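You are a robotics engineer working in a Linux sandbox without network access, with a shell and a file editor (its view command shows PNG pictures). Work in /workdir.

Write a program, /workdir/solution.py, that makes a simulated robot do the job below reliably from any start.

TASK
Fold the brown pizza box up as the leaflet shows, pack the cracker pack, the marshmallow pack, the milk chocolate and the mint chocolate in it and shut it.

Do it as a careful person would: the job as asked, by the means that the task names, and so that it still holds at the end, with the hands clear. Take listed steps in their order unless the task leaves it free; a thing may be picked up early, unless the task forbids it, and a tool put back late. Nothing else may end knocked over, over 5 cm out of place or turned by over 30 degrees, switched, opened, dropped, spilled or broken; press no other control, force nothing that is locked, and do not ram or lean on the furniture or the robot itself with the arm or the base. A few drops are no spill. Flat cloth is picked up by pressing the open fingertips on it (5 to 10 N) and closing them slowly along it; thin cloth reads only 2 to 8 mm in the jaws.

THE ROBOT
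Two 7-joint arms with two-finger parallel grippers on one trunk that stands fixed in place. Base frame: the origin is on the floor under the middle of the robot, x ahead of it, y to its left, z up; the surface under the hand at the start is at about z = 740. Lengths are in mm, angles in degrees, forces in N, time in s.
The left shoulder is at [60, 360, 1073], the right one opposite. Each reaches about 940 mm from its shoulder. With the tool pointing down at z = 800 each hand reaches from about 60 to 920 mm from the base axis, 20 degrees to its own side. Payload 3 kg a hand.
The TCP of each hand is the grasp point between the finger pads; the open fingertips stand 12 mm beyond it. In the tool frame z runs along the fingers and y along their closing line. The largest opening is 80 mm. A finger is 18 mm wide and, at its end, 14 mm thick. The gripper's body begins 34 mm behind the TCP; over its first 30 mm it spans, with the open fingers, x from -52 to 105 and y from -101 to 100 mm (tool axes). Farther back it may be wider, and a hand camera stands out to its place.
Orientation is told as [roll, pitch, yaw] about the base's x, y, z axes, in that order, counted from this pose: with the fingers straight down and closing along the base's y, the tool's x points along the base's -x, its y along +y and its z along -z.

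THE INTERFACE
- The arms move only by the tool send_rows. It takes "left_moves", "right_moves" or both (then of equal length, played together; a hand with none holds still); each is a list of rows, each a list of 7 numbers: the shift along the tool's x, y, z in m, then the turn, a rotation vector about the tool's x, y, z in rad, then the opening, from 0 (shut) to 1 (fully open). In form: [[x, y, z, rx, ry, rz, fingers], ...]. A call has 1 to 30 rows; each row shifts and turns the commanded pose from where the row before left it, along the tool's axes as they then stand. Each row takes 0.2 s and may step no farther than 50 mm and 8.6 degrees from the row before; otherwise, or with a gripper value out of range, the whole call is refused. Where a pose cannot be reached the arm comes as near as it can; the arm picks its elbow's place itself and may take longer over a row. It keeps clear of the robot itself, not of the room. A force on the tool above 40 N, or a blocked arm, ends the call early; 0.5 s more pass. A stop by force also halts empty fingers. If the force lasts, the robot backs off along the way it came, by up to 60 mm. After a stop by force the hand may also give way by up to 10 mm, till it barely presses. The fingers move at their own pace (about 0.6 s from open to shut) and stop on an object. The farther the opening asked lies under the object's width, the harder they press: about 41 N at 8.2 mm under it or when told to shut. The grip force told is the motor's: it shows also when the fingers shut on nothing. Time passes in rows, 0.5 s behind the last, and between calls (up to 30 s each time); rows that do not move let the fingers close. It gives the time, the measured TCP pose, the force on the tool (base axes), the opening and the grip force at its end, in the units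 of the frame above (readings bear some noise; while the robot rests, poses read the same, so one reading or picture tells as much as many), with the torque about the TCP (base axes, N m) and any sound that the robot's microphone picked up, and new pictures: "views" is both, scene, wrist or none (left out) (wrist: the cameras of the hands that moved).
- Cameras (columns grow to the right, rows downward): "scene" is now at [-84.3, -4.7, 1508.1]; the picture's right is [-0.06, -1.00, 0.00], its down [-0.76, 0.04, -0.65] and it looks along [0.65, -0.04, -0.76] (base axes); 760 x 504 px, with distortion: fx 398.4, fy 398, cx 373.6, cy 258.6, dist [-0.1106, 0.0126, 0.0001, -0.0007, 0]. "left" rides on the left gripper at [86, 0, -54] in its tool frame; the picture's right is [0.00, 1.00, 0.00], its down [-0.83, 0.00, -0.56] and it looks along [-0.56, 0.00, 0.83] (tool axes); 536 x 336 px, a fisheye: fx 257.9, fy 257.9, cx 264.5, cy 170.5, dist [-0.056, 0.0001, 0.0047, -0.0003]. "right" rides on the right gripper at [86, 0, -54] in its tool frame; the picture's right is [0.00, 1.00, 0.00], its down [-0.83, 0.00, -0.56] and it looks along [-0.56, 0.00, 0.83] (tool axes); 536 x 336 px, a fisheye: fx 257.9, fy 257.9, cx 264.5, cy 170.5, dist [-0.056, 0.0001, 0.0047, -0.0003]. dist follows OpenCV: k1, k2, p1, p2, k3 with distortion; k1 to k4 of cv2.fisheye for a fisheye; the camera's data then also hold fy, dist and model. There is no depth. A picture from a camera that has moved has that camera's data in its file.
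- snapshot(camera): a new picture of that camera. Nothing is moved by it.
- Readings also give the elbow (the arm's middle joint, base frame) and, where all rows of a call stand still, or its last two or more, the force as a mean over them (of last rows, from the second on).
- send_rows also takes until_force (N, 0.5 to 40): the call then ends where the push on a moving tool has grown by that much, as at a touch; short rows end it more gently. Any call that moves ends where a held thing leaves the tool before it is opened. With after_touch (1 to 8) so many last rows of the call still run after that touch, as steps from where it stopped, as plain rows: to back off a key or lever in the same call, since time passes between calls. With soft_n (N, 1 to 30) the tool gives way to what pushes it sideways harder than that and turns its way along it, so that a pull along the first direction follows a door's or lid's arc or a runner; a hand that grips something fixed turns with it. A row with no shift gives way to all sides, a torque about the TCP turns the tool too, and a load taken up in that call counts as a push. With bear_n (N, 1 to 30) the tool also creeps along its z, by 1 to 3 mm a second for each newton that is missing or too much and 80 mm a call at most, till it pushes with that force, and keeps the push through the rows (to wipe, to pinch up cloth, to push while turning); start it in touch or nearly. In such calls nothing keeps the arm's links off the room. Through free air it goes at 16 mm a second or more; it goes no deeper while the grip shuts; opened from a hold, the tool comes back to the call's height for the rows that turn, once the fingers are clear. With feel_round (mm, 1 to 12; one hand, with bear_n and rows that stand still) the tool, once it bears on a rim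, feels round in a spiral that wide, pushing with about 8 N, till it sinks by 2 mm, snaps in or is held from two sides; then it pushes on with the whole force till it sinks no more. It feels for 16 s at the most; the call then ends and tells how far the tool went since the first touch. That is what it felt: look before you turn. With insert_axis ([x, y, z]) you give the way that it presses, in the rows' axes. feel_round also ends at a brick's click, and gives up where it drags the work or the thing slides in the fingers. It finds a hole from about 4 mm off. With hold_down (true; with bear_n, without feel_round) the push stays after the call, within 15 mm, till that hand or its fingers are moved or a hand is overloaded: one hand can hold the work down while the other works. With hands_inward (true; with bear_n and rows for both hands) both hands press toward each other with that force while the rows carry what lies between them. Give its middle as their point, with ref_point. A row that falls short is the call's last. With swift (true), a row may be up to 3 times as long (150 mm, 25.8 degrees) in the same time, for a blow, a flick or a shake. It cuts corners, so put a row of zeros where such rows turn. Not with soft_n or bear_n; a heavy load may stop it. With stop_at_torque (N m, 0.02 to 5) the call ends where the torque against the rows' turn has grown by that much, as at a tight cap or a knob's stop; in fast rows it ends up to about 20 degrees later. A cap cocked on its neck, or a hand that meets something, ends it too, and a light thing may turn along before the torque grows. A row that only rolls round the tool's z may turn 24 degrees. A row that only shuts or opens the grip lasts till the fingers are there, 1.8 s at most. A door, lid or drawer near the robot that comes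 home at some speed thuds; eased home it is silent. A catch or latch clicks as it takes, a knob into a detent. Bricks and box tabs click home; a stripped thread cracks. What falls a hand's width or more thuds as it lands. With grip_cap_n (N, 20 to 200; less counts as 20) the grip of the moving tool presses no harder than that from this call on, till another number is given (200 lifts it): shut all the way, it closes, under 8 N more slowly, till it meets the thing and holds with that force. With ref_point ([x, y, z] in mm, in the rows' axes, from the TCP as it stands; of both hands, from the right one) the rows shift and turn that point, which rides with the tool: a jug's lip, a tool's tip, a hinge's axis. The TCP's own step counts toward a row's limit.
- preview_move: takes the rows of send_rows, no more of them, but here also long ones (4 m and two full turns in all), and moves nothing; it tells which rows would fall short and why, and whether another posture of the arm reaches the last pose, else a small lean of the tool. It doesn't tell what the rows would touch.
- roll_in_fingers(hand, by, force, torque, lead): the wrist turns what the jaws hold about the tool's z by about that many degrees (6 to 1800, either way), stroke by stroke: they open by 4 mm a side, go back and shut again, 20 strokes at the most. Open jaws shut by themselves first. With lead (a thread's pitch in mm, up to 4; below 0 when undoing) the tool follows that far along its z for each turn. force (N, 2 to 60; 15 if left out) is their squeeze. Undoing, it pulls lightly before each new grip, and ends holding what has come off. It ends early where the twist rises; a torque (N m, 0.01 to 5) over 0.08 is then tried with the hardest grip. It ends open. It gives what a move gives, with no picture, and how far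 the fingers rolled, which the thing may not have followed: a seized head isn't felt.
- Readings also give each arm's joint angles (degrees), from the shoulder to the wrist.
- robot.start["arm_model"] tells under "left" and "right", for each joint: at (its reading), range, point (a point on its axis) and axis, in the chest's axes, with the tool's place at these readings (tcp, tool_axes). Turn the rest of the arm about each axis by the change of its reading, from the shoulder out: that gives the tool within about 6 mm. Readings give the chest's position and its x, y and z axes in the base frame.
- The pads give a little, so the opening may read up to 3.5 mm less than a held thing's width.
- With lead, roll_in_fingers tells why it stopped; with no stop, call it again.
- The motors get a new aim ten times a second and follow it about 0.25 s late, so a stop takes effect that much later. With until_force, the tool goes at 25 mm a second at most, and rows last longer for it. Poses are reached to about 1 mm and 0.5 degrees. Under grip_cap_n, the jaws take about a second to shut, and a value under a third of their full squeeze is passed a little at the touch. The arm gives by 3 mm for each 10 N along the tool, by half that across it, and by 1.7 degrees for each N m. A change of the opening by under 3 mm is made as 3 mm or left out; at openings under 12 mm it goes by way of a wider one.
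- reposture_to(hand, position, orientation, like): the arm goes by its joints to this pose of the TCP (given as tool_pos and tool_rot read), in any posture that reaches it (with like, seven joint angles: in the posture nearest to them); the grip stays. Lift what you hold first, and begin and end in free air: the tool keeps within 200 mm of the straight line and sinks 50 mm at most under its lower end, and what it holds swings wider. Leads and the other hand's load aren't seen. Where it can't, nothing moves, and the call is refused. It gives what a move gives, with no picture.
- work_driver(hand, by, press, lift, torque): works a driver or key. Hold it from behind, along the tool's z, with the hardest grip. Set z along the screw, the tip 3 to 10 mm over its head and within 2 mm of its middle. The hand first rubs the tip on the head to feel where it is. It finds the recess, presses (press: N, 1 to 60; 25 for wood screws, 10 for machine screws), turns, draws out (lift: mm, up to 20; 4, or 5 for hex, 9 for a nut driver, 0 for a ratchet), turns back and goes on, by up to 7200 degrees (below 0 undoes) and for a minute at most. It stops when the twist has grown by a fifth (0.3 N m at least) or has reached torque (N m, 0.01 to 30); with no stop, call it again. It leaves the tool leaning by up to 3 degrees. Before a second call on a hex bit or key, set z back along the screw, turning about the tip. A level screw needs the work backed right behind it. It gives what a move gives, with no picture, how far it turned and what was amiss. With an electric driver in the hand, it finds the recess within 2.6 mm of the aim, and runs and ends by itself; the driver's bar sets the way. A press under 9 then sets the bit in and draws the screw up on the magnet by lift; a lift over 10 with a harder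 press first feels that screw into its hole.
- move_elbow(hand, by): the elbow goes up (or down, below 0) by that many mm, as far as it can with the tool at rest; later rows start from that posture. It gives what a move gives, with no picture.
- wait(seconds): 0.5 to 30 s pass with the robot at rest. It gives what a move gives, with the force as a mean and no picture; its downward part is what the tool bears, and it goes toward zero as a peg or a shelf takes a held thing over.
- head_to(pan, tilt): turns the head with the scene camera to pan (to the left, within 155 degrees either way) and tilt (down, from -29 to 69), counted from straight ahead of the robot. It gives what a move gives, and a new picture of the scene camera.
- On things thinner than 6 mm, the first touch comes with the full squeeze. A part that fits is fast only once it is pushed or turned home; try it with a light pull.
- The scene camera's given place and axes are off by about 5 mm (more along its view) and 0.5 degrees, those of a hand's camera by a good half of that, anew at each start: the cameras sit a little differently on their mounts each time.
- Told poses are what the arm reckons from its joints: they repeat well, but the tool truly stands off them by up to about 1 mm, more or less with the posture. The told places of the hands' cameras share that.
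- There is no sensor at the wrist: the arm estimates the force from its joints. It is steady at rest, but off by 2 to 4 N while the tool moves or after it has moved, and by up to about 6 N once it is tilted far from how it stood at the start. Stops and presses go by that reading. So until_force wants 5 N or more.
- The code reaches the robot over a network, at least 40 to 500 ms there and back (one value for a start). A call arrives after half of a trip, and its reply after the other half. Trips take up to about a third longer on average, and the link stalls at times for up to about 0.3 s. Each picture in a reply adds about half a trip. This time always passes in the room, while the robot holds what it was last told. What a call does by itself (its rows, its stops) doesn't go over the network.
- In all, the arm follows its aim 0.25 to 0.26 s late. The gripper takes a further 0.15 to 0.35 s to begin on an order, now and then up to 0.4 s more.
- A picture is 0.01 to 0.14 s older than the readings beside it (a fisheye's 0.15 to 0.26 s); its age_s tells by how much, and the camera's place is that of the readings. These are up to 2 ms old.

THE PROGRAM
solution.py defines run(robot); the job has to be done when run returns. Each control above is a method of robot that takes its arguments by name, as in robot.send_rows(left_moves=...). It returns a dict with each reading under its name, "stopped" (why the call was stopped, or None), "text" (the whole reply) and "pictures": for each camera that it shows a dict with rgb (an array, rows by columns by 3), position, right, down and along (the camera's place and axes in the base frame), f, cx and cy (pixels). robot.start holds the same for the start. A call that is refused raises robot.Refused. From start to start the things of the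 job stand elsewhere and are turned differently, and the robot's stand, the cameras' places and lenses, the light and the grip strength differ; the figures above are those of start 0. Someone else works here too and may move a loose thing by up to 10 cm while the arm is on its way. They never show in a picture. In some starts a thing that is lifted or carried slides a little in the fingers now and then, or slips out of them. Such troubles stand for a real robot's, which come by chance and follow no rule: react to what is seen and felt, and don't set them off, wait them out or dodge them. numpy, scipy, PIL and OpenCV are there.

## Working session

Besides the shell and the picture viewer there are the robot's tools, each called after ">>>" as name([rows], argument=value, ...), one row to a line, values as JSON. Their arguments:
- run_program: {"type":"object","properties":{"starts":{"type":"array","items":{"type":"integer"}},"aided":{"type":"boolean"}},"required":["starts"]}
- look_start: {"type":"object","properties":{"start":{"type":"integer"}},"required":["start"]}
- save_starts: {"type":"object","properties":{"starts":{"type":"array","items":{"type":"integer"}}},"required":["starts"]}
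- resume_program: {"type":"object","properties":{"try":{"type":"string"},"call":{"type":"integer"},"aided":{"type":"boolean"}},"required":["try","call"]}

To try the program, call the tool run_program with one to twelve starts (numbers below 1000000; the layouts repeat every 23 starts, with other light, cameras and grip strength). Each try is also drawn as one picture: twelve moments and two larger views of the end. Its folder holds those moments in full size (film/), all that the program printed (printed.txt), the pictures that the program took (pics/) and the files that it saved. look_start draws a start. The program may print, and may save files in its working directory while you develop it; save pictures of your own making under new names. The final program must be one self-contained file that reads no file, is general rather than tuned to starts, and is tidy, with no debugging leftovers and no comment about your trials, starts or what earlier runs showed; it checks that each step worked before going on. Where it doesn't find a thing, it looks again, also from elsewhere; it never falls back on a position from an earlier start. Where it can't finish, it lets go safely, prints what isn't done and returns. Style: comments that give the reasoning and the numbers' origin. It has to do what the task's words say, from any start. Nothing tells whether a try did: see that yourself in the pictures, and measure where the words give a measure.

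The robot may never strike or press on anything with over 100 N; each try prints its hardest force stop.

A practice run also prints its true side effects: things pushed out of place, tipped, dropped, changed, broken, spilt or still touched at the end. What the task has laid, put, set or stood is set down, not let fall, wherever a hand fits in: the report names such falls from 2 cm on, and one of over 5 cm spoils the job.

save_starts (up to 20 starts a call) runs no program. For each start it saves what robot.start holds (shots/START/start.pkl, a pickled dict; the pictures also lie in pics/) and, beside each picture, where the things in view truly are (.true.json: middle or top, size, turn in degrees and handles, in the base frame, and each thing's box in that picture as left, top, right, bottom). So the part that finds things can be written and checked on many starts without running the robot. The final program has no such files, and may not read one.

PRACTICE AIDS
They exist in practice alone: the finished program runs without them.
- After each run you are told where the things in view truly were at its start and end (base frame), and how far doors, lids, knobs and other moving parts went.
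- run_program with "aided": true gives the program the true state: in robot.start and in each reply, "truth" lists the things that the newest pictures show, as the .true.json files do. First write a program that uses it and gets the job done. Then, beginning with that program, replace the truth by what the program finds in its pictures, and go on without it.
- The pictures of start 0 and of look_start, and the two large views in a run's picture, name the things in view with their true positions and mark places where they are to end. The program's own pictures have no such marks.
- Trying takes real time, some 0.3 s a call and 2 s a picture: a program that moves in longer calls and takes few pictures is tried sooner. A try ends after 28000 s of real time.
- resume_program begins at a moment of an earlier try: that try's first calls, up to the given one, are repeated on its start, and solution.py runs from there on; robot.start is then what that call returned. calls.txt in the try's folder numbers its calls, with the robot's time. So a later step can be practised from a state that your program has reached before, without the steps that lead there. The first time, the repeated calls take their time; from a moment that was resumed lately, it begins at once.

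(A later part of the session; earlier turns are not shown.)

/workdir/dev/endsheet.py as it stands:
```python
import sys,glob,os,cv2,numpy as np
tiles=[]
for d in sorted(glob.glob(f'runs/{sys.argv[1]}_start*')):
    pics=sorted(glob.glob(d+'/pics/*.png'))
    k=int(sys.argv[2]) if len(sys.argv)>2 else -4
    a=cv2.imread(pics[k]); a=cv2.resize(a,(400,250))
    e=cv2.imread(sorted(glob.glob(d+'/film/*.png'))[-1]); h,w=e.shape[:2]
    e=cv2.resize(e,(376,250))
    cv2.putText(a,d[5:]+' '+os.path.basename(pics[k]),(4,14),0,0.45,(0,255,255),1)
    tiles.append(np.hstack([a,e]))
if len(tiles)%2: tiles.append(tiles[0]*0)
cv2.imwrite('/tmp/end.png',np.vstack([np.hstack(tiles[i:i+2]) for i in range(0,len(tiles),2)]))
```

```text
truly, at the start (base frame, mm): brown pizza box middle [598.0, -233.0, 741.0], turned -173.0 degrees; cracker pack middle [876.0, -17.0, 751.0], turned -52.0 degrees; brown pizza box inside top [598.0, -234.0, 743.0], turned -173.0 degrees; marshmallow pack middle [692.0, 80.0, 752.0], turned 121.0 degrees; milk chocolate middle [865.0, -150.0, 748.0], turned -175.0 degrees; mint chocolate middle [776.0, -96.0, 748.0], turned 95.0 degrees; brown pizza box back wall middle [612.0, -340.0, 741.0], turned to -0.0 degrees (shut 90.0, open 0.0); brown pizza box lid middle [625.0, -442.0, 741.0], turned to -0.0 degrees (shut 90.0, open 0.0); brown pizza box right back ear middle [510.0, -353.0, 741.0], turned to 0.0 degrees (shut 90.0, open 0.0); brown pizza box right lid wing middle [534.0, -457.0, 741.0], turned to 0.0 degrees (shut 90.0, open 0.0); brown pizza box left lid wing middle [718.0, -433.0, 741.0], turned to 0.0 degrees (shut 90.0, open 0.0); brown pizza box left back ear middle [714.0, -326.0, 741.0], turned to 0.0 degrees (shut 90.0, open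 0.0); brown pizza box lid flap middle [638.0, -540.0, 741.0], turned to 0.0 degrees (shut 90.0, open 0.0); brown pizza box right side middle [496.0, -246.0, 741.0], turned to 0.0 degrees (shut 90.0, open 0.0); brown pizza box left side middle [700.0, -219.0, 741.0], turned to -0.0 degrees (shut 90.0, open 0.0); brown pizza box inner wall middle [577.0, -71.0, 741.0], turned to -0.0 degrees (shut 90.0, open 0.0)
truly, at the end (base frame, mm): brown pizza box inside top [484.0, -174.0, 743.0], turned -90.0 degrees; brown pizza box right lid wing middle [487.0, -249.0, 769.0], turned to 88.0 degrees (shut 90.0, open 0.0); brown pizza box right side middle [483.0, -253.0, 766.0], turned to 89.5 degrees (shut 90.0, open 0.0); brown pizza box lid middle [490.0, -174.0, 787.0], turned to 94.0 degrees (shut 90.0, open 0.0); brown pizza box wall top middle [402.0, -175.0, 790.0], turned to 87.4 degrees (shut 90.0, open 0.0); brown pizza box lid flap middle [410.0, -175.0, 766.0], turned to 85.7 degrees (shut 90.0, open 0.0); brown pizza box inner wall middle [405.0, -175.0, 766.0], turned to 91.7 degrees (shut 90.0, open 0.0); brown pizza box front wall middle [398.0, -175.0, 766.0], turned to 89.4 degrees (shut 90.0, open 0.0); brown pizza box back wall middle [568.0, -174.0, 766.0], turned to 87.4 degrees (shut 90.0, open 0.0); brown pizza box left lid wing middle [487.0, -99.0, 769.0], turned to 87.8 degrees (shut 90.0, open 0.0); brown pizza box left side middle [482.0, -95.0, 766.0], turned to 89.5 degrees (shut 90.0, open 0.0)
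truly, parts that move: brown pizza box back wall turns from 90 (shut) to 0 (open) degrees: -0 at the start, -1.1 to 90.5 on the way, 87.4 at the end; brown pizza box lid turns from 90 (shut) to 0 (open) degrees: -0 at the start, -1.1 to 94 on the way, 94 at the end; brown pizza box right back ear turns from 90 (shut) to 0 (open) degrees: 0 at the start, -7.8 to 147.6 on the way, 89.5 at the end; brown pizza box right lid wing turns from 90 (shut) to 0 (open) degrees: 0 at the start, 0 to 152.6 on the way, 88 at the end; brown pizza box left lid wing turns from 90 (shut) to 0 (open) degrees: 0 at the start, 0 to 152.1 on the way, 87.8 at the end; brown pizza box left back ear turns from 90 (shut) to 0 (open) degrees: 0 at the start, -7.8 to 148.5 on the way, 89.5 at the end; brown pizza box lid flap turns from 90 (shut) to 0 (open) degrees: 0 at the start, 0 to 96.8 on the way, 85.7 at the end; brown pizza box right side turns from 90 (shut) to 0 (open) degrees: 0 at the start, 0 to 139.8 on the way, 89.5 at the end
Letting go, since the blank slipped from the fingertips.
The box is folded, packed and shut.

start 242: the program ran to its end; ended at 792 s after 425 calls; force stops 0; side effects: none; picture: runs/082_start242/film.png
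truly, at the start (base frame, mm): brown pizza box middle [554.0, -113.0, 741.0], turned -139.0 degrees; cracker pack middle [813.0, -21.0, 751.0], turned -138.0 degrees; brown pizza box inside top [555.0, -115.0, 743.0], turned -139.0 degrees; marshmallow pack middle [694.0, 20.0, 752.0], turned -173.0 degrees; milk chocolate middle [639.0, 167.0, 748.0], turned -98.0 degrees; mint chocolate middle [547.0, 111.0, 748.0], turned -155.0 degrees; brown pizza box right side middle [476.0, -181.0, 741.0], turned to 0.0 degrees (shut 90.0, open 0.0); brown pizza box right back ear middle [547.0, -262.0, 741.0], turned to 0.0 degrees (shut 90.0, open 0.0); brown pizza box back wall middle [625.0, -195.0, 741.0], turned to -0.0 degrees (shut 90.0, open 0.0); brown pizza box right front ear middle [404.0, -98.0, 741.0], turned to -0.0 degrees (shut 90.0, open 0.0); brown pizza box front wall middle [483.0, -32.0, 741.0], turned to -0.0 degrees (shut 90.0, open 0.0); brown pizza box wall top middle [465.0, -11.0, 741.0], turned to -0.0 degrees (shut 90.0, open 0.0); brown pizza box left side middle [632.0, -46.0, 741.0], turned to 0.0 degrees (shut 90.0, open 0.0); brown pizza box right lid wing middle [624.0, -336.0, 741.0], turned to 0.0 degrees (shut 90.0, open 0.0); brown pizza box left back ear middle [702.0, -127.0, 741.0], turned to 0.0 degrees (shut 90.0, open 0.0); brown pizza box lid middle [692.0, -273.0, 741.0], turned to 0.0 degrees (shut 90.0, open 0.0)
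truly, at the end (base frame, mm): brown pizza box inside top [438.0, -75.0, 743.0], turned -89.0 degrees; brown pizza box right lid wing middle [442.0, -150.0, 769.0], turned to 88.5 degrees (shut 90.0, open 0.0); brown pizza box right side middle [437.0, -155.0, 766.0], turned to 89.4 degrees (shut 90.0, open 0.0); brown pizza box lid middle [444.0, -75.0, 788.0], turned to 93.7 degrees (shut 90.0, open 0.0); brown pizza box wall top middle [355.0, -76.0, 790.0], turned to 87.3 degrees (shut 90.0, open 0.0); brown pizza box back wall middle [522.0, -74.0, 766.0], turned to 87.4 degrees (shut 90.0, open 0.0); brown pizza box lid flap middle [364.0, -76.0, 767.0], turned to 86.0 degrees (shut 90.0, open 0.0); brown pizza box inner wall middle [359.0, -76.0, 766.0], turned to 91.8 degrees (shut 90.0, open 0.0); brown pizza box front wall middle [352.0, -76.0, 766.0], turned to 89.4 degrees (shut 90.0, open 0.0); leaflet middle [862.0, -431.0, 873.0], turned -135.0 degrees
truly, parts that move: brown pizza box right side turns from 90 (shut) to 0 (open) degrees: 0 at the start, 0 to 141 on the way, 89.4 at the end; brown pizza box right back ear turns from 90 (shut) to 0 (open) degrees: 0 at the start, -10.4 to 147.7 on the way, 89.5 at the end; brown pizza box back wall turns from 90 (shut) to 0 (open) degrees: -0 at the start, -1.1 to 90.5 on the way, 87.4 at the end; brown pizza box right front ear turns from 90 (shut) to 0 (open) degrees: -0 at the start, -10.1 to 147.3 on the way, 89.6 at the end; brown pizza box front wall turns from 90 (shut) to 0 (open) degrees: -0 at the start, -0 to 91 on the way, 89.4 at the end; brown pizza box wall top turns from 90 (shut) to 0 (open) degrees: -0 at the start, -0 to 98.6 on the way, 87.3 at the end; brown pizza box left side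 turns from 90 (shut) to 0 (open) degrees: 0 at the start, -0.1 to 140.1 on the way, 89.4 at the end; brown pizza box right lid wing turns from 90 (shut) to 0 (open) degrees: 0 at the start, 0 to 155.9 on the way, 88.5 at the end
The box is folded, packed and shut.

start 243: the program ran to its end; ended at 703 s after 383 calls; force stops 0; side effects: none; picture: runs/082_start243/film.png
truly, at the start (base frame, mm): brown pizza box middle [542.0, -115.0, 741.0], turned -142.0 degrees; cracker pack middle [821.0, -51.0, 751.0], turned -45.0 degrees; brown pizza box inside top [543.0, -116.0, 743.0], turned -142.0 degrees; marshmallow pack middle [721.0, 11.0, 752.0], turned -46.0 degrees; milk chocolate middle [679.0, 158.0, 748.0], turned -72.0 degrees; mint chocolate middle [565.0, 131.0, 748.0], turned -14.0 degrees; brown pizza box back wall middle [609.0, -200.0, 741.0], turned to -0.0 degrees (shut 90.0, open 0.0); brown pizza box lid middle [673.0, -280.0, 741.0], turned to 0.0 degrees (shut 90.0, open 0.0); brown pizza box right lid wing middle [602.0, -341.0, 741.0], turned to 0.0 degrees (shut 90.0, open 0.0); brown pizza box right back ear middle [528.0, -263.0, 741.0], turned to 0.0 degrees (shut 90.0, open 0.0); brown pizza box left lid wing middle [748.0, -225.0, 741.0], turned to 0.0 degrees (shut 90.0, open 0.0); brown pizza box left back ear middle [690.0, -135.0, 741.0], turned to 0.0 degrees (shut 90.0, open 0.0); brown pizza box lid flap middle [734.0, -358.0, 741.0], turned to 0.0 degrees (shut 90.0, open 0.0); brown pizza box right side middle [461.0, -179.0, 741.0], turned to 0.0 degrees (shut 90.0, open 0.0); brown pizza box left side middle [623.0, -51.0, 741.0], turned to 0.0 degrees (shut 90.0, open 0.0); brown pizza box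 left front ear middle [555.0, 35.0, 741.0], turned to -0.0 degrees (shut 90.0, open 0.0)
truly, at the end (base frame, mm): brown pizza box inside top [435.0, -75.0, 743.0], turned -90.0 degrees; brown pizza box right lid wing middle [438.0, -150.0, 771.0], turned to 88.1 degrees (shut 90.0, open 0.0); brown pizza box right side middle [434.0, -155.0, 766.0], turned to 89.2 degrees (shut 90.0, open 0.0); brown pizza box lid middle [440.0, -75.0, 789.0], turned to 92.7 degrees (shut 90.0, open 0.0); brown pizza box wall top middle [352.0, -76.0, 790.0], turned to 88.5 degrees (shut 90.0, open 0.0); brown pizza box back wall middle [518.0, -75.0, 766.0], turned to 87.3 degrees (shut 90.0, open 0.0); brown pizza box lid flap middle [360.0, -76.0, 770.0], turned to 86.9 degrees (shut 90.0, open 0.0); brown pizza box inner wall middle [356.0, -76.0, 766.0], turned to 90.6 degrees (shut 90.0, open 0.0); brown pizza box front wall middle [349.0, -76.0, 766.0], turned to 89.4 degrees (shut 90.0, open 0.0)
truly, parts that move: brown pizza box back wall turns from 90 (shut) to 0 (open) degrees: -0 at the start, -1.1 to 90.5 on the way, 87.3 at the end; brown pizza box lid turns from 90 (shut) to 0 (open) degrees: 0 at the start, -1.3 to 92.7 on the way, 92.7 at the end; brown pizza box right lid wing turns from 90 (shut) to 0 (open) degrees: 0 at the start, 0 to 154.1 on the way, 88.1 at the end; brown pizza box right back ear turns from 90 (shut) to 0 (open) degrees: 0 at the start, -8.4 to 148.3 on the way, 89.4 at the end; brown pizza box left lid wing turns from 90 (shut) to 0 (open) degrees: 0 at the start, 0 to 153.9 on the way, 88.1 at the end; brown pizza box left back ear turns from 90 (shut) to 0 (open) degrees: 0 at the start, -8.4 to 148.2 on the way, 89.4 at the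 end; brown pizza box lid flap turns from 90 (shut) to 0 (open) degrees: 0 at the start, 0 to 100.3 on the way, 86.9 at the end; brown pizza box right side turns from 90 (shut) to 0 (open) degrees: 0 at the start, 0 to 140.1 on the way, 89.2 at the end
The box is folded, packed and shut.
```

```bash
cd /workdir; python3 dev/endsheet.py 082 -4; ls runs | tail -15; for s in 238 240 241; do echo == $s; grep -n -i "force\|blocked" runs/082_start$s/calls.txt | grep -v until_force | head; done; head -5 runs/082_start240/calls.txt
```

```text
076_start229
076_start230
076_start231
082_start232
082_start233
082_start234
082_start235
082_start236
082_start237
082_start238
082_start239
082_start240
082_start241
082_start242
082_start243
== 238
== 240
== 241
1 2.2 s reposture_to
2 4.0 s reposture_to
3 5.5 s head_to
4 6.1 s snapshot
5 11.1 s reposture_to
```

View /tmp/end.png

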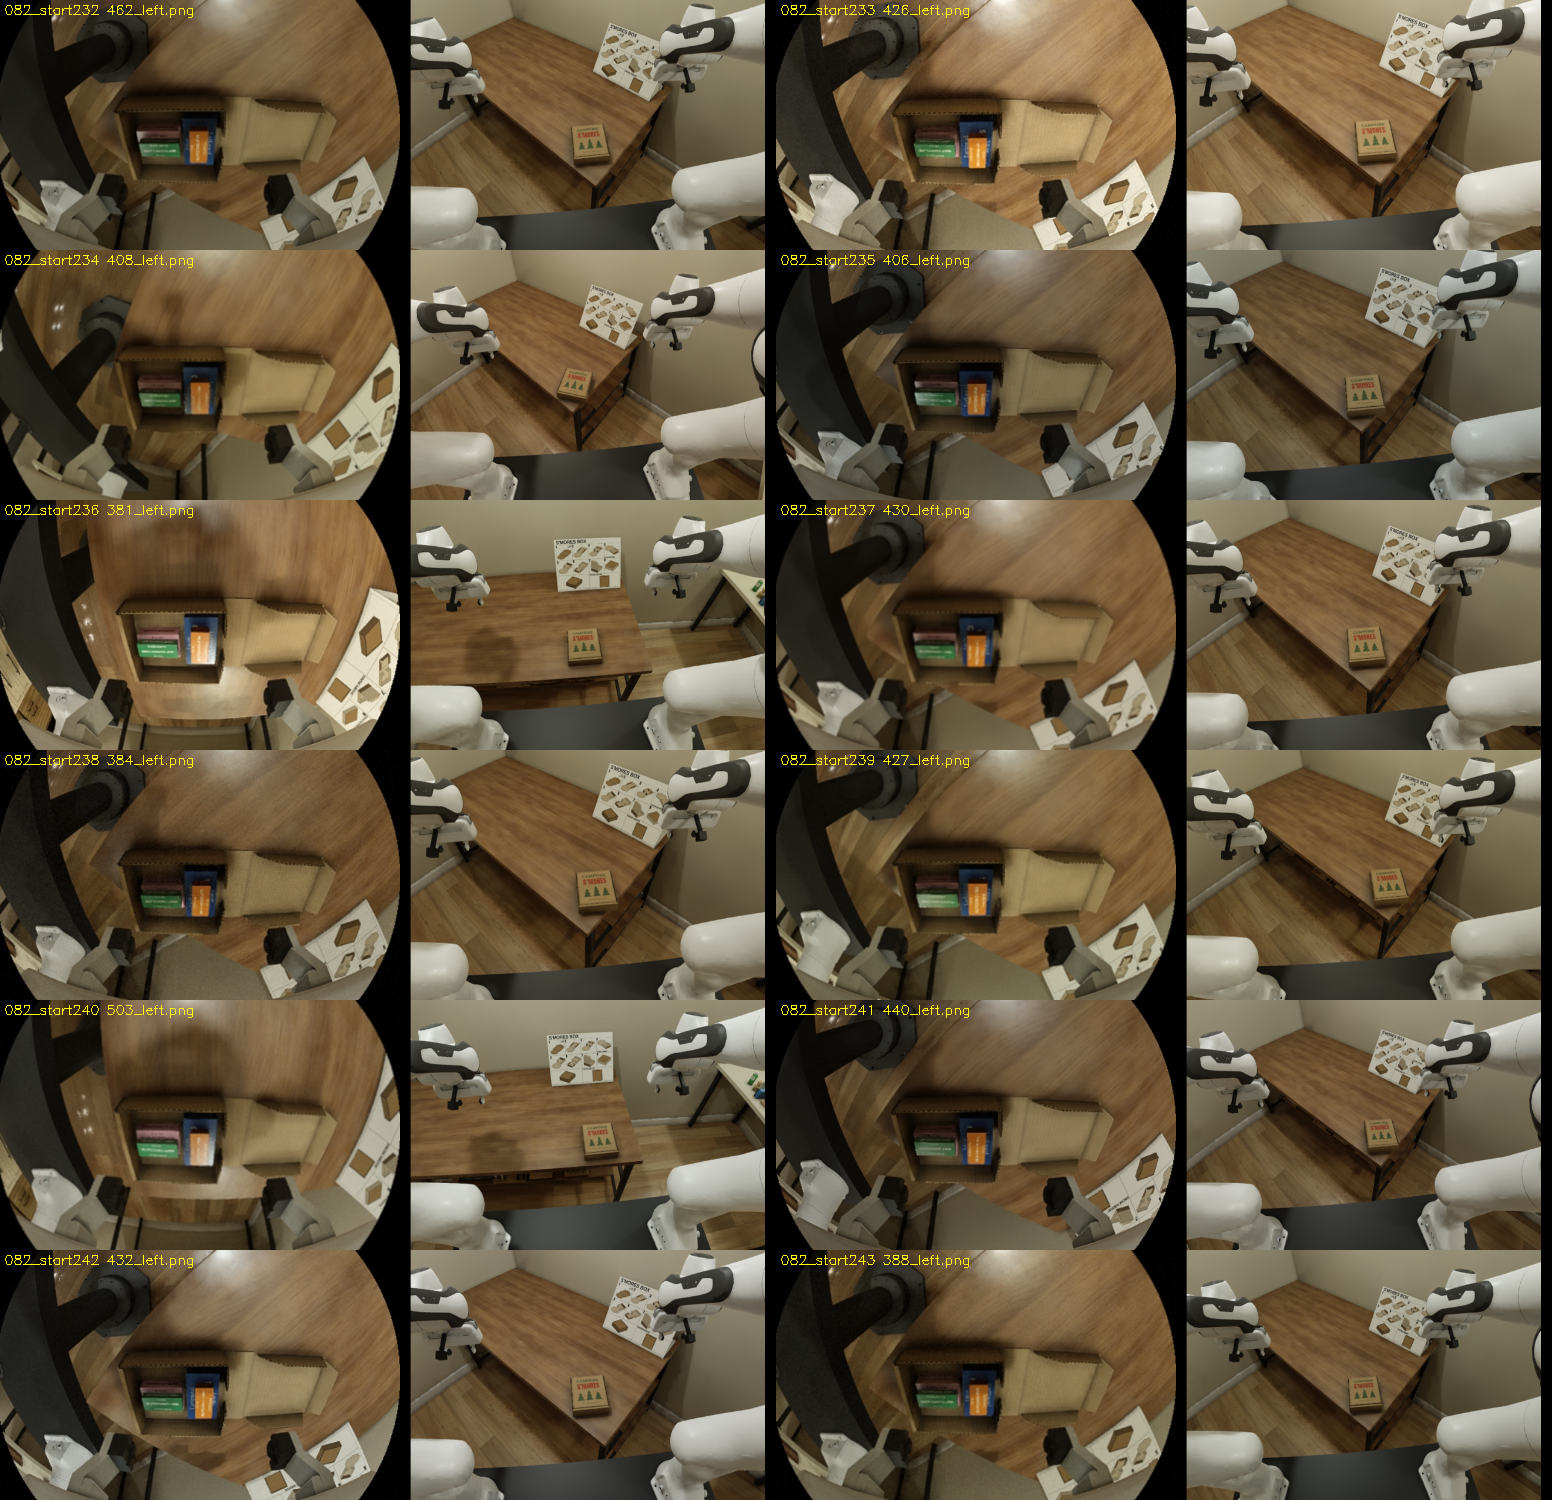

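View /workdir/runs/082_start234/film.png

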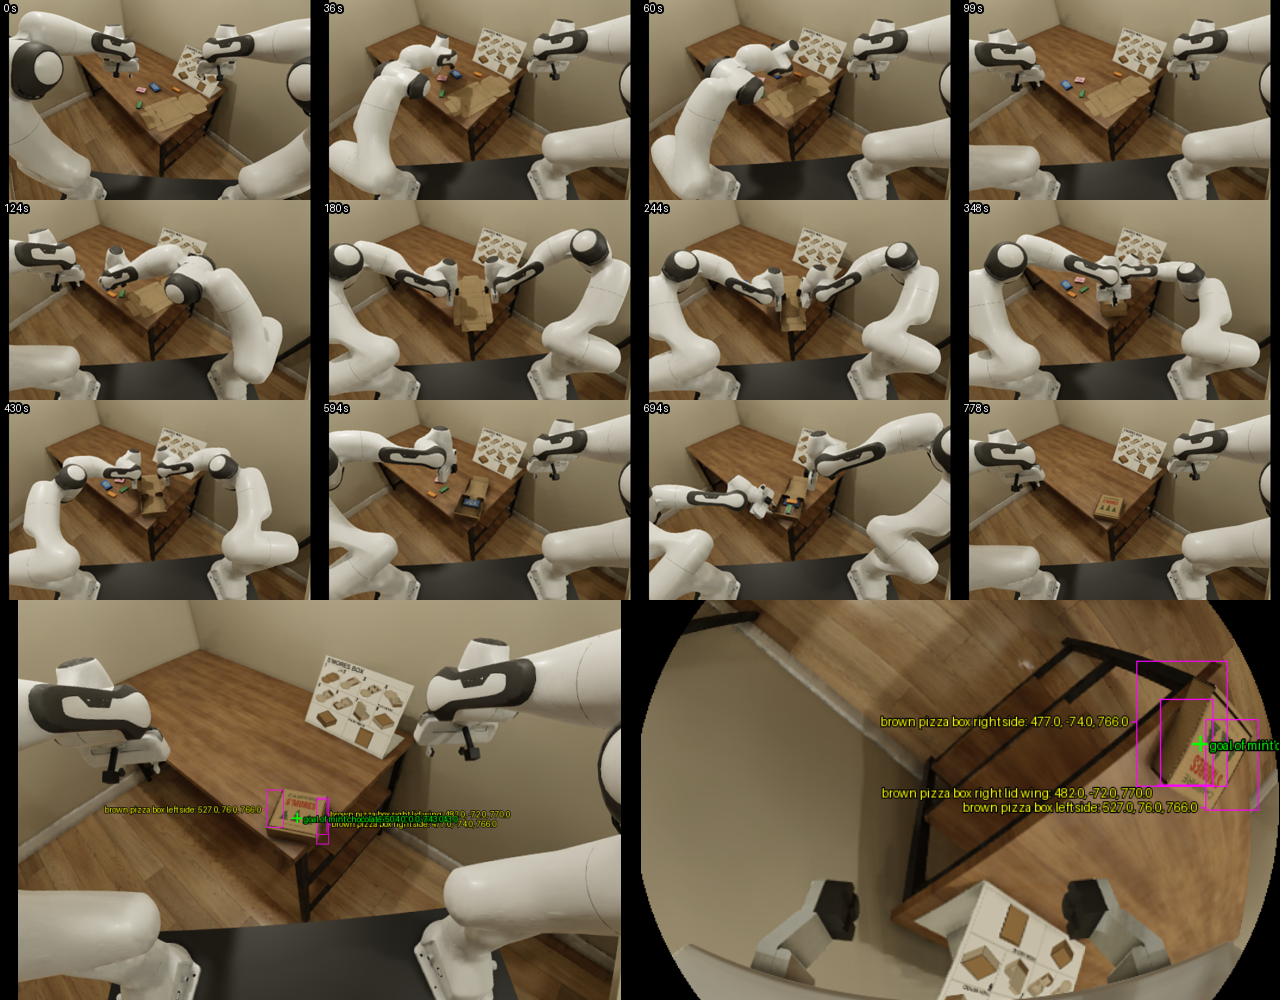

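```bash
cd /workdir; sed -n 1,470p solution.py
```

```text
"""Folds a flat pizza box blank, packs four packs into it and shuts it.

Lengths are in mm, angles in degrees, forces in N.  The "box frame" has its origin on the table under
the middle of the box's floor, x to the box's right, y toward the lid and z up.
"""
import contextlib
import functools
import itertools
import math
import re
from collections import namedtuple

import cv2
import numpy as np
from scipy.optimize import least_squares
from scipy.spatial import ConvexHull
from scipy.spatial.transform import Rotation

X, Y, Z = np.eye(3)
HANDS = ('left', 'right')
SIDE = {'left': -1, 'right': 1}     # sign of the box's x on which each hand works
TABLE_Z = 740
Pose = namedtuple('Pose', 'p R opening')        # of a hand: its TCP, its axes and its jaws


class Trouble(Exception):
    """A step did not come out as it should."""


def vec(*values):
    return np.array(values, float)


def unit(v):
    return v / np.linalg.norm(v, axis=-1, keepdims=True)


def sin(deg):
    return np.sin(np.radians(deg))


def cos(deg):
    return np.cos(np.radians(deg))


def turn(axis, deg):
    return Rotation.from_rotvec(axis * math.radians(deg)).as_matrix()


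def wrap(deg, period=360):
    return (deg + period / 2) % period - period / 2


class Frame:
    """A frame on the table: its origin and the direction of its x axis.  Only that of a fallen pack is then tilted,
    about a level axis."""

    def __init__(self, x, y, z, yaw, tilt=0, about=X):
        self.origin, self.yaw, self.tilt, self.about = vec(x, y, z), yaw, tilt, about
        self.axes = turn(about, tilt) @ turn(Z, yaw)

    def out(self, points):
        return self.origin + np.asarray(points, float) @ self.axes.T

    def into(self, points):
        return (np.asarray(points, float) - self.origin) @ self.axes

    def pose(self, pose):
        return Pose(self.out(pose.p), self.axes @ pose.R, pose.opening)

    def carry(self, other, goal):
        """Where the other frame gets to if it rides along while this one goes to the goal."""
        return Frame(*goal.out(self.into(other.origin)), other.yaw + goal.yaw - self.yaw)

    def moved(self, dx, dy, dyaw):
        return Frame(*self.out((dx, dy, 0)), self.yaw + dyaw)

    def toward(self, other, share):
        return Frame(*self.origin + share * (other.origin - self.origin), self.yaw + share * wrap(other.yaw - self.yaw))


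# ---------------------------------------------------------------------------------------------------
# The blank.  All figures were measured on rectified pictures of it.  The card is 3 mm thick and folds
# about its middle plane.
# ---------------------------------------------------------------------------------------------------
HALF = 1.5
FLOOR_X, FLOOR_Y, WALL = 79, 84, 47.5
TIP_Y = -184                        # free edge of the inner wall, between its two tabs
BACK, LID, LID_X, RIM = 49, 159, 74.5, 40     # back wall, lid length and half width, wings' and flap's width
LID_Y, FLAP_Y = FLOOR_Y + BACK, FLOOR_Y + BACK + LID


def both_sides(half):
    return half + [(-x, y) for x, y in half[::-1]]


def make_panels():
    """name: (kind of fold, parent, point on the crease, direction away from the parent, convex outline)"""
    panels = {
        'floor': (None, None, (0, 0), Y, both_sides([(79, -84), (79, 84)])),
        'front': ('front', 'floor', (0, -84), -Y, both_sides([(79.5, -131.5), (79.5, -84)])),
        'top': ('top', 'front', (0, -131.5), -Y, both_sides([(77, -138.5), (77, -131.5)])),
        'inner': ('inner', 'top', (0, -138.5), -Y, both_sides([(75, TIP_Y), (75, -138.5)])),
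        'back': ('back', 'floor', (0, 84), Y, both_sides([(79.5, 84), (79.5, LID_Y)])),
        'lid': ('lid', 'back', (0, LID_Y), Y, both_sides([(LID_X, LID_Y), (LID_X, FLAP_Y)])),
        'flap': ('flap', 'lid', (0, FLAP_Y), Y, both_sides([(69, FLAP_Y), (58, FLAP_Y + RIM)]))}
    wing = [(7, 0), (9, 10), (17, 20), (30, 31), (51, 40), (137, 40), (152, 0)]
    for hand, k in SIDE.items():
        def mirrored(outline):
            return [(k * x, y) for x, y in outline]
        side = hand + ' side'
        panels[side] = (side, 'floor', (k * 79, 0), k * X, mirrored([(79, -81), (126.5, -81), (126.5, 81), (79, 81)]))
        for end, e, y in ((' front ear', -1, -81), (' back ear', 1, 81)):
            panels[hand + end] = (hand + end, side, (0, y), e * Y, mirrored(
                [(82, y), (125, y), (125, e * 119 - 1), (116, e * 138.5 - 1), (82, e * 138.5 - 1)]))
        panels[hand + ' tab'] = (None, 'inner', (0, 0), Y, mirrored([(26, -187), (60, -187), (60, TIP_Y), (26, TIP_Y)]))
        panels[hand + ' wing'] = (hand + ' wing', 'lid', (k * LID_X, 0), k * X,
                                  mirrored([(LID_X + r, LID_Y + d) for d, r in wing]))
    return panels


PANELS = make_panels()
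# Creases show as dark lines while both their panels lie flat: (the outer panel, from, to).
CREASES = [('front', (-72, -84), (72, -84)), ('back', (-72, 84), (72, 84)), ('lid', (-68, LID_Y), (68, LID_Y)),
           ('flap', (-62, FLAP_Y), (62, FLAP_Y))]
CREASES += [(hand + part, (k * x, y0), (k * x, y1)) for hand, k in SIDE.items()
            for part, x, y0, y1 in ((' side', FLOOR_X, -72, 76), (' wing', LID_X, 150, 278))]


def fold_up(folds):
    """Where each panel's flat coordinates lie in the box frame, as (R, t), for these crease angles."""
    places = {}
    for name, (_, parent, point, away, _) in PANELS.items():
        R, t = places.get(parent, (np.eye(3), HALF * Z))
        Q, point = turn(np.cross(away, Z), folds.get(name, 0)), vec(*point, 0)
        places[name] = R @ Q, t + R @ (point - Q @ point)
    return places


def spaced(a, b, step=6):
    """Points along the line from a to b, clear of its ends, and its direction."""
    a, b = np.array(a, float), np.array(b, float)
    n = int(np.linalg.norm(b - a) / step)
    return [(a + (b - a) * (i + 1) / (n + 1), unit(b - a)) for i in range(n)]


def make_marks():
    """Sample points on both faces' edges of every panel, and on the creases."""
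    marks = []
    for index, panel in enumerate(PANELS.values()):
        outline = panel[4]
        for a, b in zip(outline, outline[1:] + outline[:1]):
            marks += [(index, p, d, False) for z in (-HALF, HALF) for p, d in spaced((*a, z), (*b, z))]
    for name, a, b in CREASES:
        marks += [(list(PANELS).index(name), p, d, True) for p, d in spaced((*a, HALF), (*b, HALF))]
    return [np.array(column) for column in zip(*marks)]


MARK_PANEL, MARK_POINT, MARK_ALONG, MARK_CREASE = make_marks()


def mark_places(places, which=slice(None), shift=0.0):
    R, t = (np.array(part)[MARK_PANEL[which]] for part in zip(*places.values()))
    return np.einsum('nij,nj->ni', R, MARK_POINT[which] + shift * MARK_ALONG[which]) + t


def shadow(eye, points, z=0.0):
    """Where the rays from the eye through the points meet the level z."""
    return eye + (points - eye) * ((z - eye[2]) / (points[..., 2:] - eye[2]))


def faces_seen(eye, places, spots):
    """What the eye (box frame) sees before these spots on the table: how far that face of the card looks up
    (its normal's z), and the height at which it is met, which is negative for the bare table."""
    upward, top = np.zeros(spots.shape[:-1]), np.full(spots.shape[:-1], -9.0)
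    for (R, t), panel in zip(places.values(), PANELS.values()):
        corners = np.array([(x, y, z) for x, y in panel[4] for z in (-HALF, HALF)]) @ R.T + t
        hull = ConvexHull(shadow(eye, corners)[:, :2]).equations
        hit = np.nonzero((spots[..., :2] @ hull[:, :2].T < -hull[:, 2]).all(-1))
        facing = (eye - t) @ R[:, 2]
        height = eye[2] * (1 - facing / ((eye - spots[hit]) @ R[:, 2] + 1e-9))
        height = height.clip(corners[:, 2].min(), corners[:, 2].max())
        upward[hit] = np.where(height > top[hit], R[2, 2] * np.sign(facing), upward[hit])
        top[hit] = np.maximum(height, top[hit])
    return upward, top


def visible_marks(eye, places):
    """The marks to be seen from the eye.  Card that faces up is bright and steep card is dark, so these are the rim
    of what shows bright, and the creases in it.  Gives their numbers, their shadows and their outward normals there."""
    spots = shadow(eye, mark_places(places))
    normals = np.cross(unit(shadow(eye, mark_places(places, shift=1.0)) - spots + 1e-9 * X), Z)
    upward, top = faces_seen(eye, places, spots + vec(-6, -3.5, -1, 1, 3.5, 6)[:, None, None] * normals)
    bright = upward > cos(60)
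    flip = bright[4]
    normals[flip] *= -1
    inner, outer = np.where(flip, bright[3:5], bright[1:3]), np.where(flip, bright[:3], bright[3:])
    rim = inner.all(0) & ~outer.any(0) & ~MARK_CREASE
    crease = MARK_CREASE & ((upward > cos(5)) & (top < 4)).all(0)
    which = np.flatnonzero(rim | crease)
    return which, spots[which], normals[which]


# ---------------------------------------------------------------------------------------------------
# Pictures
# ---------------------------------------------------------------------------------------------------
class View:
    """A picture with its camera.  mount corrects the told place: a shift (mm) and a turn (degrees)."""

    def __init__(self, name, picture, mount):
        self.name, self.picture = name, picture
        self.told_axes = Rotation.from_matrix(np.array([picture[k] for k in ('right', 'down', 'along')]).T).as_matrix()
        self.remount(mount)
        self.logs = np.log(cv2.GaussianBlur(np.asarray(picture['rgb'], np.float32), (0, 0), 0.7) + 4)
        r, g, b = np.moveaxis(self.logs, 2, 0)
        # Card is lighter and yellower than wood.  Green set against this mix of red and blue stays the
        # same in shade and under glare; its weight makes hue and lightness count about alike.
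        self.card = g + 4 * (g - 0.65 * r - 0.35 * b)
        self.light = (r + g) / 2
        # The hands, the leaflet and glare are far less brown than wood and card: they count as unseen.
        brown = cv2.GaussianBlur(r - b, (0, 0), 1.2)
        self.card[brown < np.percentile(brown, 75) - 0.5] = math.nan

    def remount(self, mount):
        self.eye = np.array(self.picture['position']) + self.told_axes @ mount[:3]
        self.axes = self.told_axes @ Rotation.from_rotvec(np.radians(mount[3:])).as_matrix()

    def project(self, points):
        x, y, z = np.moveaxis((points - self.eye) @ self.axes, -1, 0)
        c, k = self.picture, self.picture['dist']
        if c['model'] == 'fisheye':
            r = np.hypot(x, y) + 1e-9
            t = np.arctan2(r, z)
            s = t * np.polyval([k[3], k[2], k[1], k[0], 1], t * t) / r
            u, v, seen = x * s, y * s, t < 1.02      # the picture's round rim lies at about 1.05 rad
        else:
            a, b = x / np.maximum(z, 1), y / np.maximum(z, 1)
            r2 = a * a + b * b
            s = np.polyval([k[4], k[1], k[0], 1], r2)
            u = a * s + 2 * k[2] * a * b + k[3] * (r2 + 2 * a * a)
            v = b * s + k[2] * (r2 + 2 * b * b) + 2 * k[3] * a * b
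            seen = r2 < 2
        return np.where(seen[..., None], np.stack([c['f'] * u + c['cx'], c['fy'] * v + c['cy']], -1), -9.0)

    def sample(self, image, points):
        """The image's values at a 2-D array of points; NaN outside the picture."""
        uv = self.project(points).astype(np.float32)
        if not uv.size:
            return np.zeros(uv.shape[:2])
        return cv2.remap(image, uv[..., 0], uv[..., 1], cv2.INTER_LINEAR, borderValue=(math.nan,) * 4)


def grid(frame, xs, ys, z=0.0):
    x, y = np.meshgrid(xs, ys)
    return frame.out(np.stack([x, y, np.full(x.shape, float(z))], -1))


def slopes(image, blur, soft):
    """The image's gradient, scaled so that any edge well above soft counts about 1."""
    image = cv2.GaussianBlur(image, (0, 0), blur)
    g = np.nan_to_num(np.stack(np.gradient(image)[::-1], -1))
    return (g / (np.linalg.norm(g, axis=-1, keepdims=True) + soft)).astype(np.float32)


def search_box(views, frame, folds, reach, turns):
    """The frame within reach of the given one at which the box's outline best follows the edges in the views."""
    cell, radius = 3, 130                       # mm per cell; cells to the farthest point of the outline
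    span = np.arange(-radius - reach // cell, radius + reach // cell + 1) * cell
    maps = [slopes(v.sample(v.card, grid(frame, span, span)), 1.2, 0.04) for v in views]
    outlines = [visible_marks(frame.into(v.eye), fold_up(folds)) for v in views]
    best = -1, frame
    for angle in turns:
        score = 0
        for edges, (which, spots, normals) in zip(maps, outlines):
            keep, R = ~MARK_CREASE[which], turn(Z, angle)
            u, v = (np.round(spots[keep] @ R.T / cell).astype(int)[:, :2] + radius).clip(0, 2 * radius).T
            pattern = np.zeros((2 * radius + 1, 2 * radius + 1, 2), np.float32)
            pattern[v, u] = -(normals[keep] @ R.T)[:, :2] / keep.sum()
            score = score + cv2.matchTemplate(edges, pattern, cv2.TM_CCORR) / len(views)
        row, column = np.unravel_index(score.argmax(), score.shape)
        if score.max() > best[0]:
            best = score.max(), frame.moved(span[column + radius], span[row + radius], angle)
    return best[1]


def find_edges(view, frame, folds, reach):
    """Looks across each visible mark, up to reach mm either way, for the card's edge or the crease's line."""
    which, spots, normals = visible_marks(frame.into(view.eye), fold_up(folds))
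    step, arm = 0.5, 5                          # an edge is compared 2.5 mm to either side, a line 4 mm
    offsets = np.arange(-reach - 8 * step, reach + 8.5 * step, step)
    across = spots[:, None] + offsets[None, :, None] * normals[:, None]
    strips = [frame.out(across + side * np.cross(normals, Z)[:, None]) for side in (-2, 0, 2)]
    card, light = (np.mean([view.sample(image, s) for s in strips], 0) for image in (view.card, view.light))
    n = len(offsets)

    def at(profile, shift):
        return profile[:, 8 + shift:n - 8 + shift]

    edge = sum(at(card, -k) - at(card, k) for k in range(1, arm + 1)) / arm
    line = (at(light, -8) + at(light, 8)) / 2 - (at(light, -2) + at(light, 0) + at(light, 2)) / 3
    # Scaled by the least contrast that stands out from the grain of wood and card.
    strength = np.where(MARK_CREASE[which, None], line / 0.025, edge / 0.15)
    inside = np.isfinite(strength).all(1)
    strength = np.nan_to_num(strength)
    peak = strength.argmax(1).clip(1, strength.shape[1] - 2)
    a, b, c = (strength[np.arange(len(peak)), peak + k] for k in (-1, 0, 1))
    found = inside & (b > 1) & (b >= a) & (b >= c)
    offset = offsets[8 + peak] + step * (a - c) / (2 * (a - 2 * b + c) - 1e-9)
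    # The card's cut face is darker than its top, so a lower edge shows 0.5 mm too far in, an upper one too far out.
    offset -= np.where(MARK_CREASE[which], 0, MARK_POINT[which, 2] / 3)
    points = frame.out(spots + offset[:, None] * normals)[found]
    normals = normals[found] @ frame.axes.T
    pixels = np.linalg.norm(view.project(points + normals) - view.project(points), axis=1)
    return dict(which=which[found], rays=(points - view.eye) @ view.axes, normals=normals,
                weight=pixels.clip(0, 1.2), offset=offset[found], expected=which[inside])


def fit_box(views, frame, folds, free=(), mounts=None, reach=7):
    """Fits the box's place, the crease angles named in free and, if given, the cameras' mounts to the views.
    Gives the frame, the folds, and for each panel how many marks were met and how many were in view."""
    folds, names = dict(folds), list(mounts or ())
    mount_error = vec(3, 3, 3, 0.3, 0.3, 0.3)       # of a hand's camera, by the robot's data sheet

    def unpack(p):
        for i, name in enumerate(names):
            mounts[name] = p[3 + len(free) + 6 * i:][:6].copy()
        for view in views:
            if view.name in names:
                view.remount(mounts[view.name])
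        return frame.moved(*p[:3]), {**folds, **dict(zip(free, p[3:]))}

    def misses(p):
        place, angles = unpack(p)
        places, z = fold_up(angles), frame.origin[2]
        return [e['weight'] * np.sum(e['normals'] * (shadow(v.eye, place.out(mark_places(places, e['which'])), z)
                                                     - shadow(v.eye, v.eye + e['rays'] @ v.axes.T, z)), 1)
                for v, e in zip(views, edges)]

    def residuals(p):
        # The weak pull toward the last values keeps what the views do not show from running off.
        return np.concatenate(misses(p) + [0.02 * (p - start)] + [mounts[n] / mount_error for n in names])

    for width in (reach, reach / 2 + 1, 3, 2.5):
        edges = [find_edges(view, frame, folds, width) for view in views]
        start = np.concatenate([np.zeros(3), [folds.get(n, 0) for n in free]] + [mounts[n] for n in names])
        p = least_squares(residuals, start, loss='cauchy', f_scale=width / 5, x_scale='jac', max_nfev=10).x
        met = np.concatenate([e['which'][abs(miss) < 1.2] for e, miss in zip(edges, misses(p))])
        frame, folds = unpack(p)
    counts = [np.bincount(MARK_PANEL[marks], minlength=len(PANELS))
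              for marks in (met, np.concatenate([e['expected'] for e in edges]))]
    return frame, folds, dict(zip(PANELS, zip(*counts)))


def share_met(counts, names=PANELS):
    met, expected = np.sum([counts[name] for name in names], 0)
    return met / max(expected, 8)


def best_fit(views, starts, folds):
    """Of the fits from these frames, the one that meets the largest share of the marks, and that share."""
    fits = [fit_box(views, start, folds) for start in starts]
    return max(((frame, share_met(counts)) for frame, _, counts in fits), key=lambda fit: fit[1])


def measure_fold(views, frame, folds, name, angles):
    """The one of these angles of a crease at which the edges that swing with it are met best, and how well (0 to 1).
    Seen edge on, they lie on the crease itself, where any raised panel has an edge; so such marks do not count."""
    _, parent, point, away, _ = PANELS[name]
    swings = np.linalg.norm(mark_places(fold_up({name: 60})) - mark_places(fold_up({})), axis=1) > 12
    R, t = fold_up(folds)[parent]
    crease = (vec(*point, 0) + np.outer((0, 10), np.cross(away, Z))) @ R.T + t

    def score(angle):
        met, expected, tried = 0, 10, {**folds, name: angle}          # a few marks may be met by chance
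        for view in views:
            edges, eye = find_edges(view, frame, tried, 3), frame.into(view.eye)
            a, b = shadow(eye, crease)
            counts = swings & (abs(np.cross(shadow(eye, mark_places(fold_up(tried))) - a, unit(b - a))[:, 2]) > 8)
            met += counts[edges['which']] @ (1 - (edges['offset'] / 3) ** 2)
            expected += counts[edges['expected']].sum()
        return met / expected

    scores = [score(angle) for angle in angles]
    return angles[np.argmax(scores)], max(scores)


def measure_steep_lid(views, frame, folds):
    """The angles of a back wall and a lid that stand too steeply to show bright: those at which the outlines of lid
    and wings best follow edges of either sign."""
    which = np.isin(np.array(list(PANELS))[MARK_PANEL], ('back', 'lid', 'left wing', 'right wing')) & ~MARK_CREASE
    maps = [slopes(view.light, 1.5, 0.02) for view in views]

    def score(angles):
        places = fold_up({**folds, **angles})
        points, ahead = (frame.out(mark_places(places, which, shift))[None] for shift in (0, 1))
        across = [unit(view.project(ahead) - view.project(points) + 1e-9)[..., ::-1] * (1, -1) for view in views]
        return sum(np.nansum(abs(np.sum(view.sample(edges, points) * normals, -1)))
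                   for view, edges, normals in zip(views, maps, across))

    return max(({'back': back, 'lid': slope - back} for back in range(25, 90, 3) for slope in np.arange(back, back + 70, 1.5)),
               key=score)


def card_colour(view, frame):
    """The card's log colour in this camera, which takes out its colour cast."""
    logs = view.sample(view.logs, grid(frame, np.arange(-70, 71, 5), np.arange(-120, 280, 5), 2 * HALF))
    return np.nanmedian(logs.reshape(-1, 3), axis=0)


# Length, width and height, measured on the pictures.
PACKS = {'cracker pack': (105, 55, 22), 'marshmallow pack': (75, 52, 24),
         'milk chocolate': (70, 30, 16), 'mint chocolate': (70, 30, 16)}


def pack_mask(name, logs):
    """Where log colours, taken against the card's, are the pack's.  Each bound lies halfway between the
    pack's colour and the nearest of wood, card, paper and glare."""
    r, g, b = np.moveaxis(logs, 2, 0)
    red, yellow = r - g, g - b
    if name == 'cracker pack':
        return (red < -0.28) & (yellow < -0.42)
    if name == 'marshmallow pack':
        return (red - yellow > 0.3) & (red > -0.04) & (yellow < -0.12) & (r > np.nanmedian(r) - 0.7)
    if name == 'mint chocolate':
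        return (red < -0.25) & (yellow - red > 0.2)
    # Wood in deep shade has the orange pack's hue, but is dark.
    return (yellow + 0.55 * (r - np.nanmedian(r)) > 0.42) & (red > 0.08) & (yellow > 0.1)


def pack_patches(view, card, name, around, reach, cell=1.0):
    """The rims of the largest patches in the pack's colour, at the height of its top if it lies on the level of around."""
    length, width, height = PACKS[name]
    span = np.arange(-reach, reach + cell, cell)
    points = grid(around, span, span, height)
    logs = view.sample(view.logs, points) - card
    if not np.isfinite(logs).any():
        return []
    mask = cv2.morphologyEx(pack_mask(name, logs).astype(np.uint8), cv2.MORPH_OPEN, np.ones((2, 2), np.uint8))
    size = int(9 / cell) | 1                    # bridges the lettering
    mask = cv2.morphologyEx(mask, cv2.MORPH_CLOSE, cv2.getStructuringElement(cv2.MORPH_ELLIPSE, (size, size)))
    patches = sorted(cv2.findContours(mask, cv2.RETR_EXTERNAL, cv2.CHAIN_APPROX_NONE)[0], key=cv2.contourArea)[-6:]
    return [points[patch[:, 0, 1], patch[:, 0, 0]] - around.axes @ vec(cell / 2, cell / 2, 0)
            for patch in patches if cv2.contourArea(patch) * cell ** 2 > 0.04 * length * width]


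def find_pack(view, card, name, around, reach, cell=1.0):
    """The frame (x along its length) of the pack that lies flat on the level of around, within reach; else None."""
    length, width, height = PACKS[name]
    patches, best = pack_patches(view, card, name, around, reach, cell), (1, None)
    # Glare may cut a pack's patch in two.
    for rim in patches + [np.concatenate(pair) for pair in itertools.combinations(patches, 2)]:
        if ConvexHull(rim[:, :2]).volume < 0.6 * length * width:
            continue
        _, _, angle = cv2.minAreaRect(rim[:, :2].astype(np.float32))
        for yaw in (angle, angle + 90):
            frame = Frame(*rim.mean(0)[:2], around.origin[2], yaw)
            local, eye = frame.into(rim)[:, :2], frame.into(view.eye)
            low, high, size = local.min(0), local.max(0), vec(length, width)
            # The sides that face the camera may show in the mask; the far edges are the top's own.
            near = np.where(eye[:2] < low, low, np.where(eye[:2] > high, high, eye[:2])) - eye[:2]
            sides = abs(near) * height / eye[2]
            extra = high - low + cell - size
            misfit = np.max(np.maximum(-extra, extra - sides) / (4 + 2 * cell + 0.05 * size))
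            middle = (low + high) / 2 + np.sign(near) * extra.clip(0, sides) / 2
            if misfit < best[0]:
                best = misfit, frame.moved(*middle, 0)
    return best[1]


def fit_pack(views, card, name, around):
```

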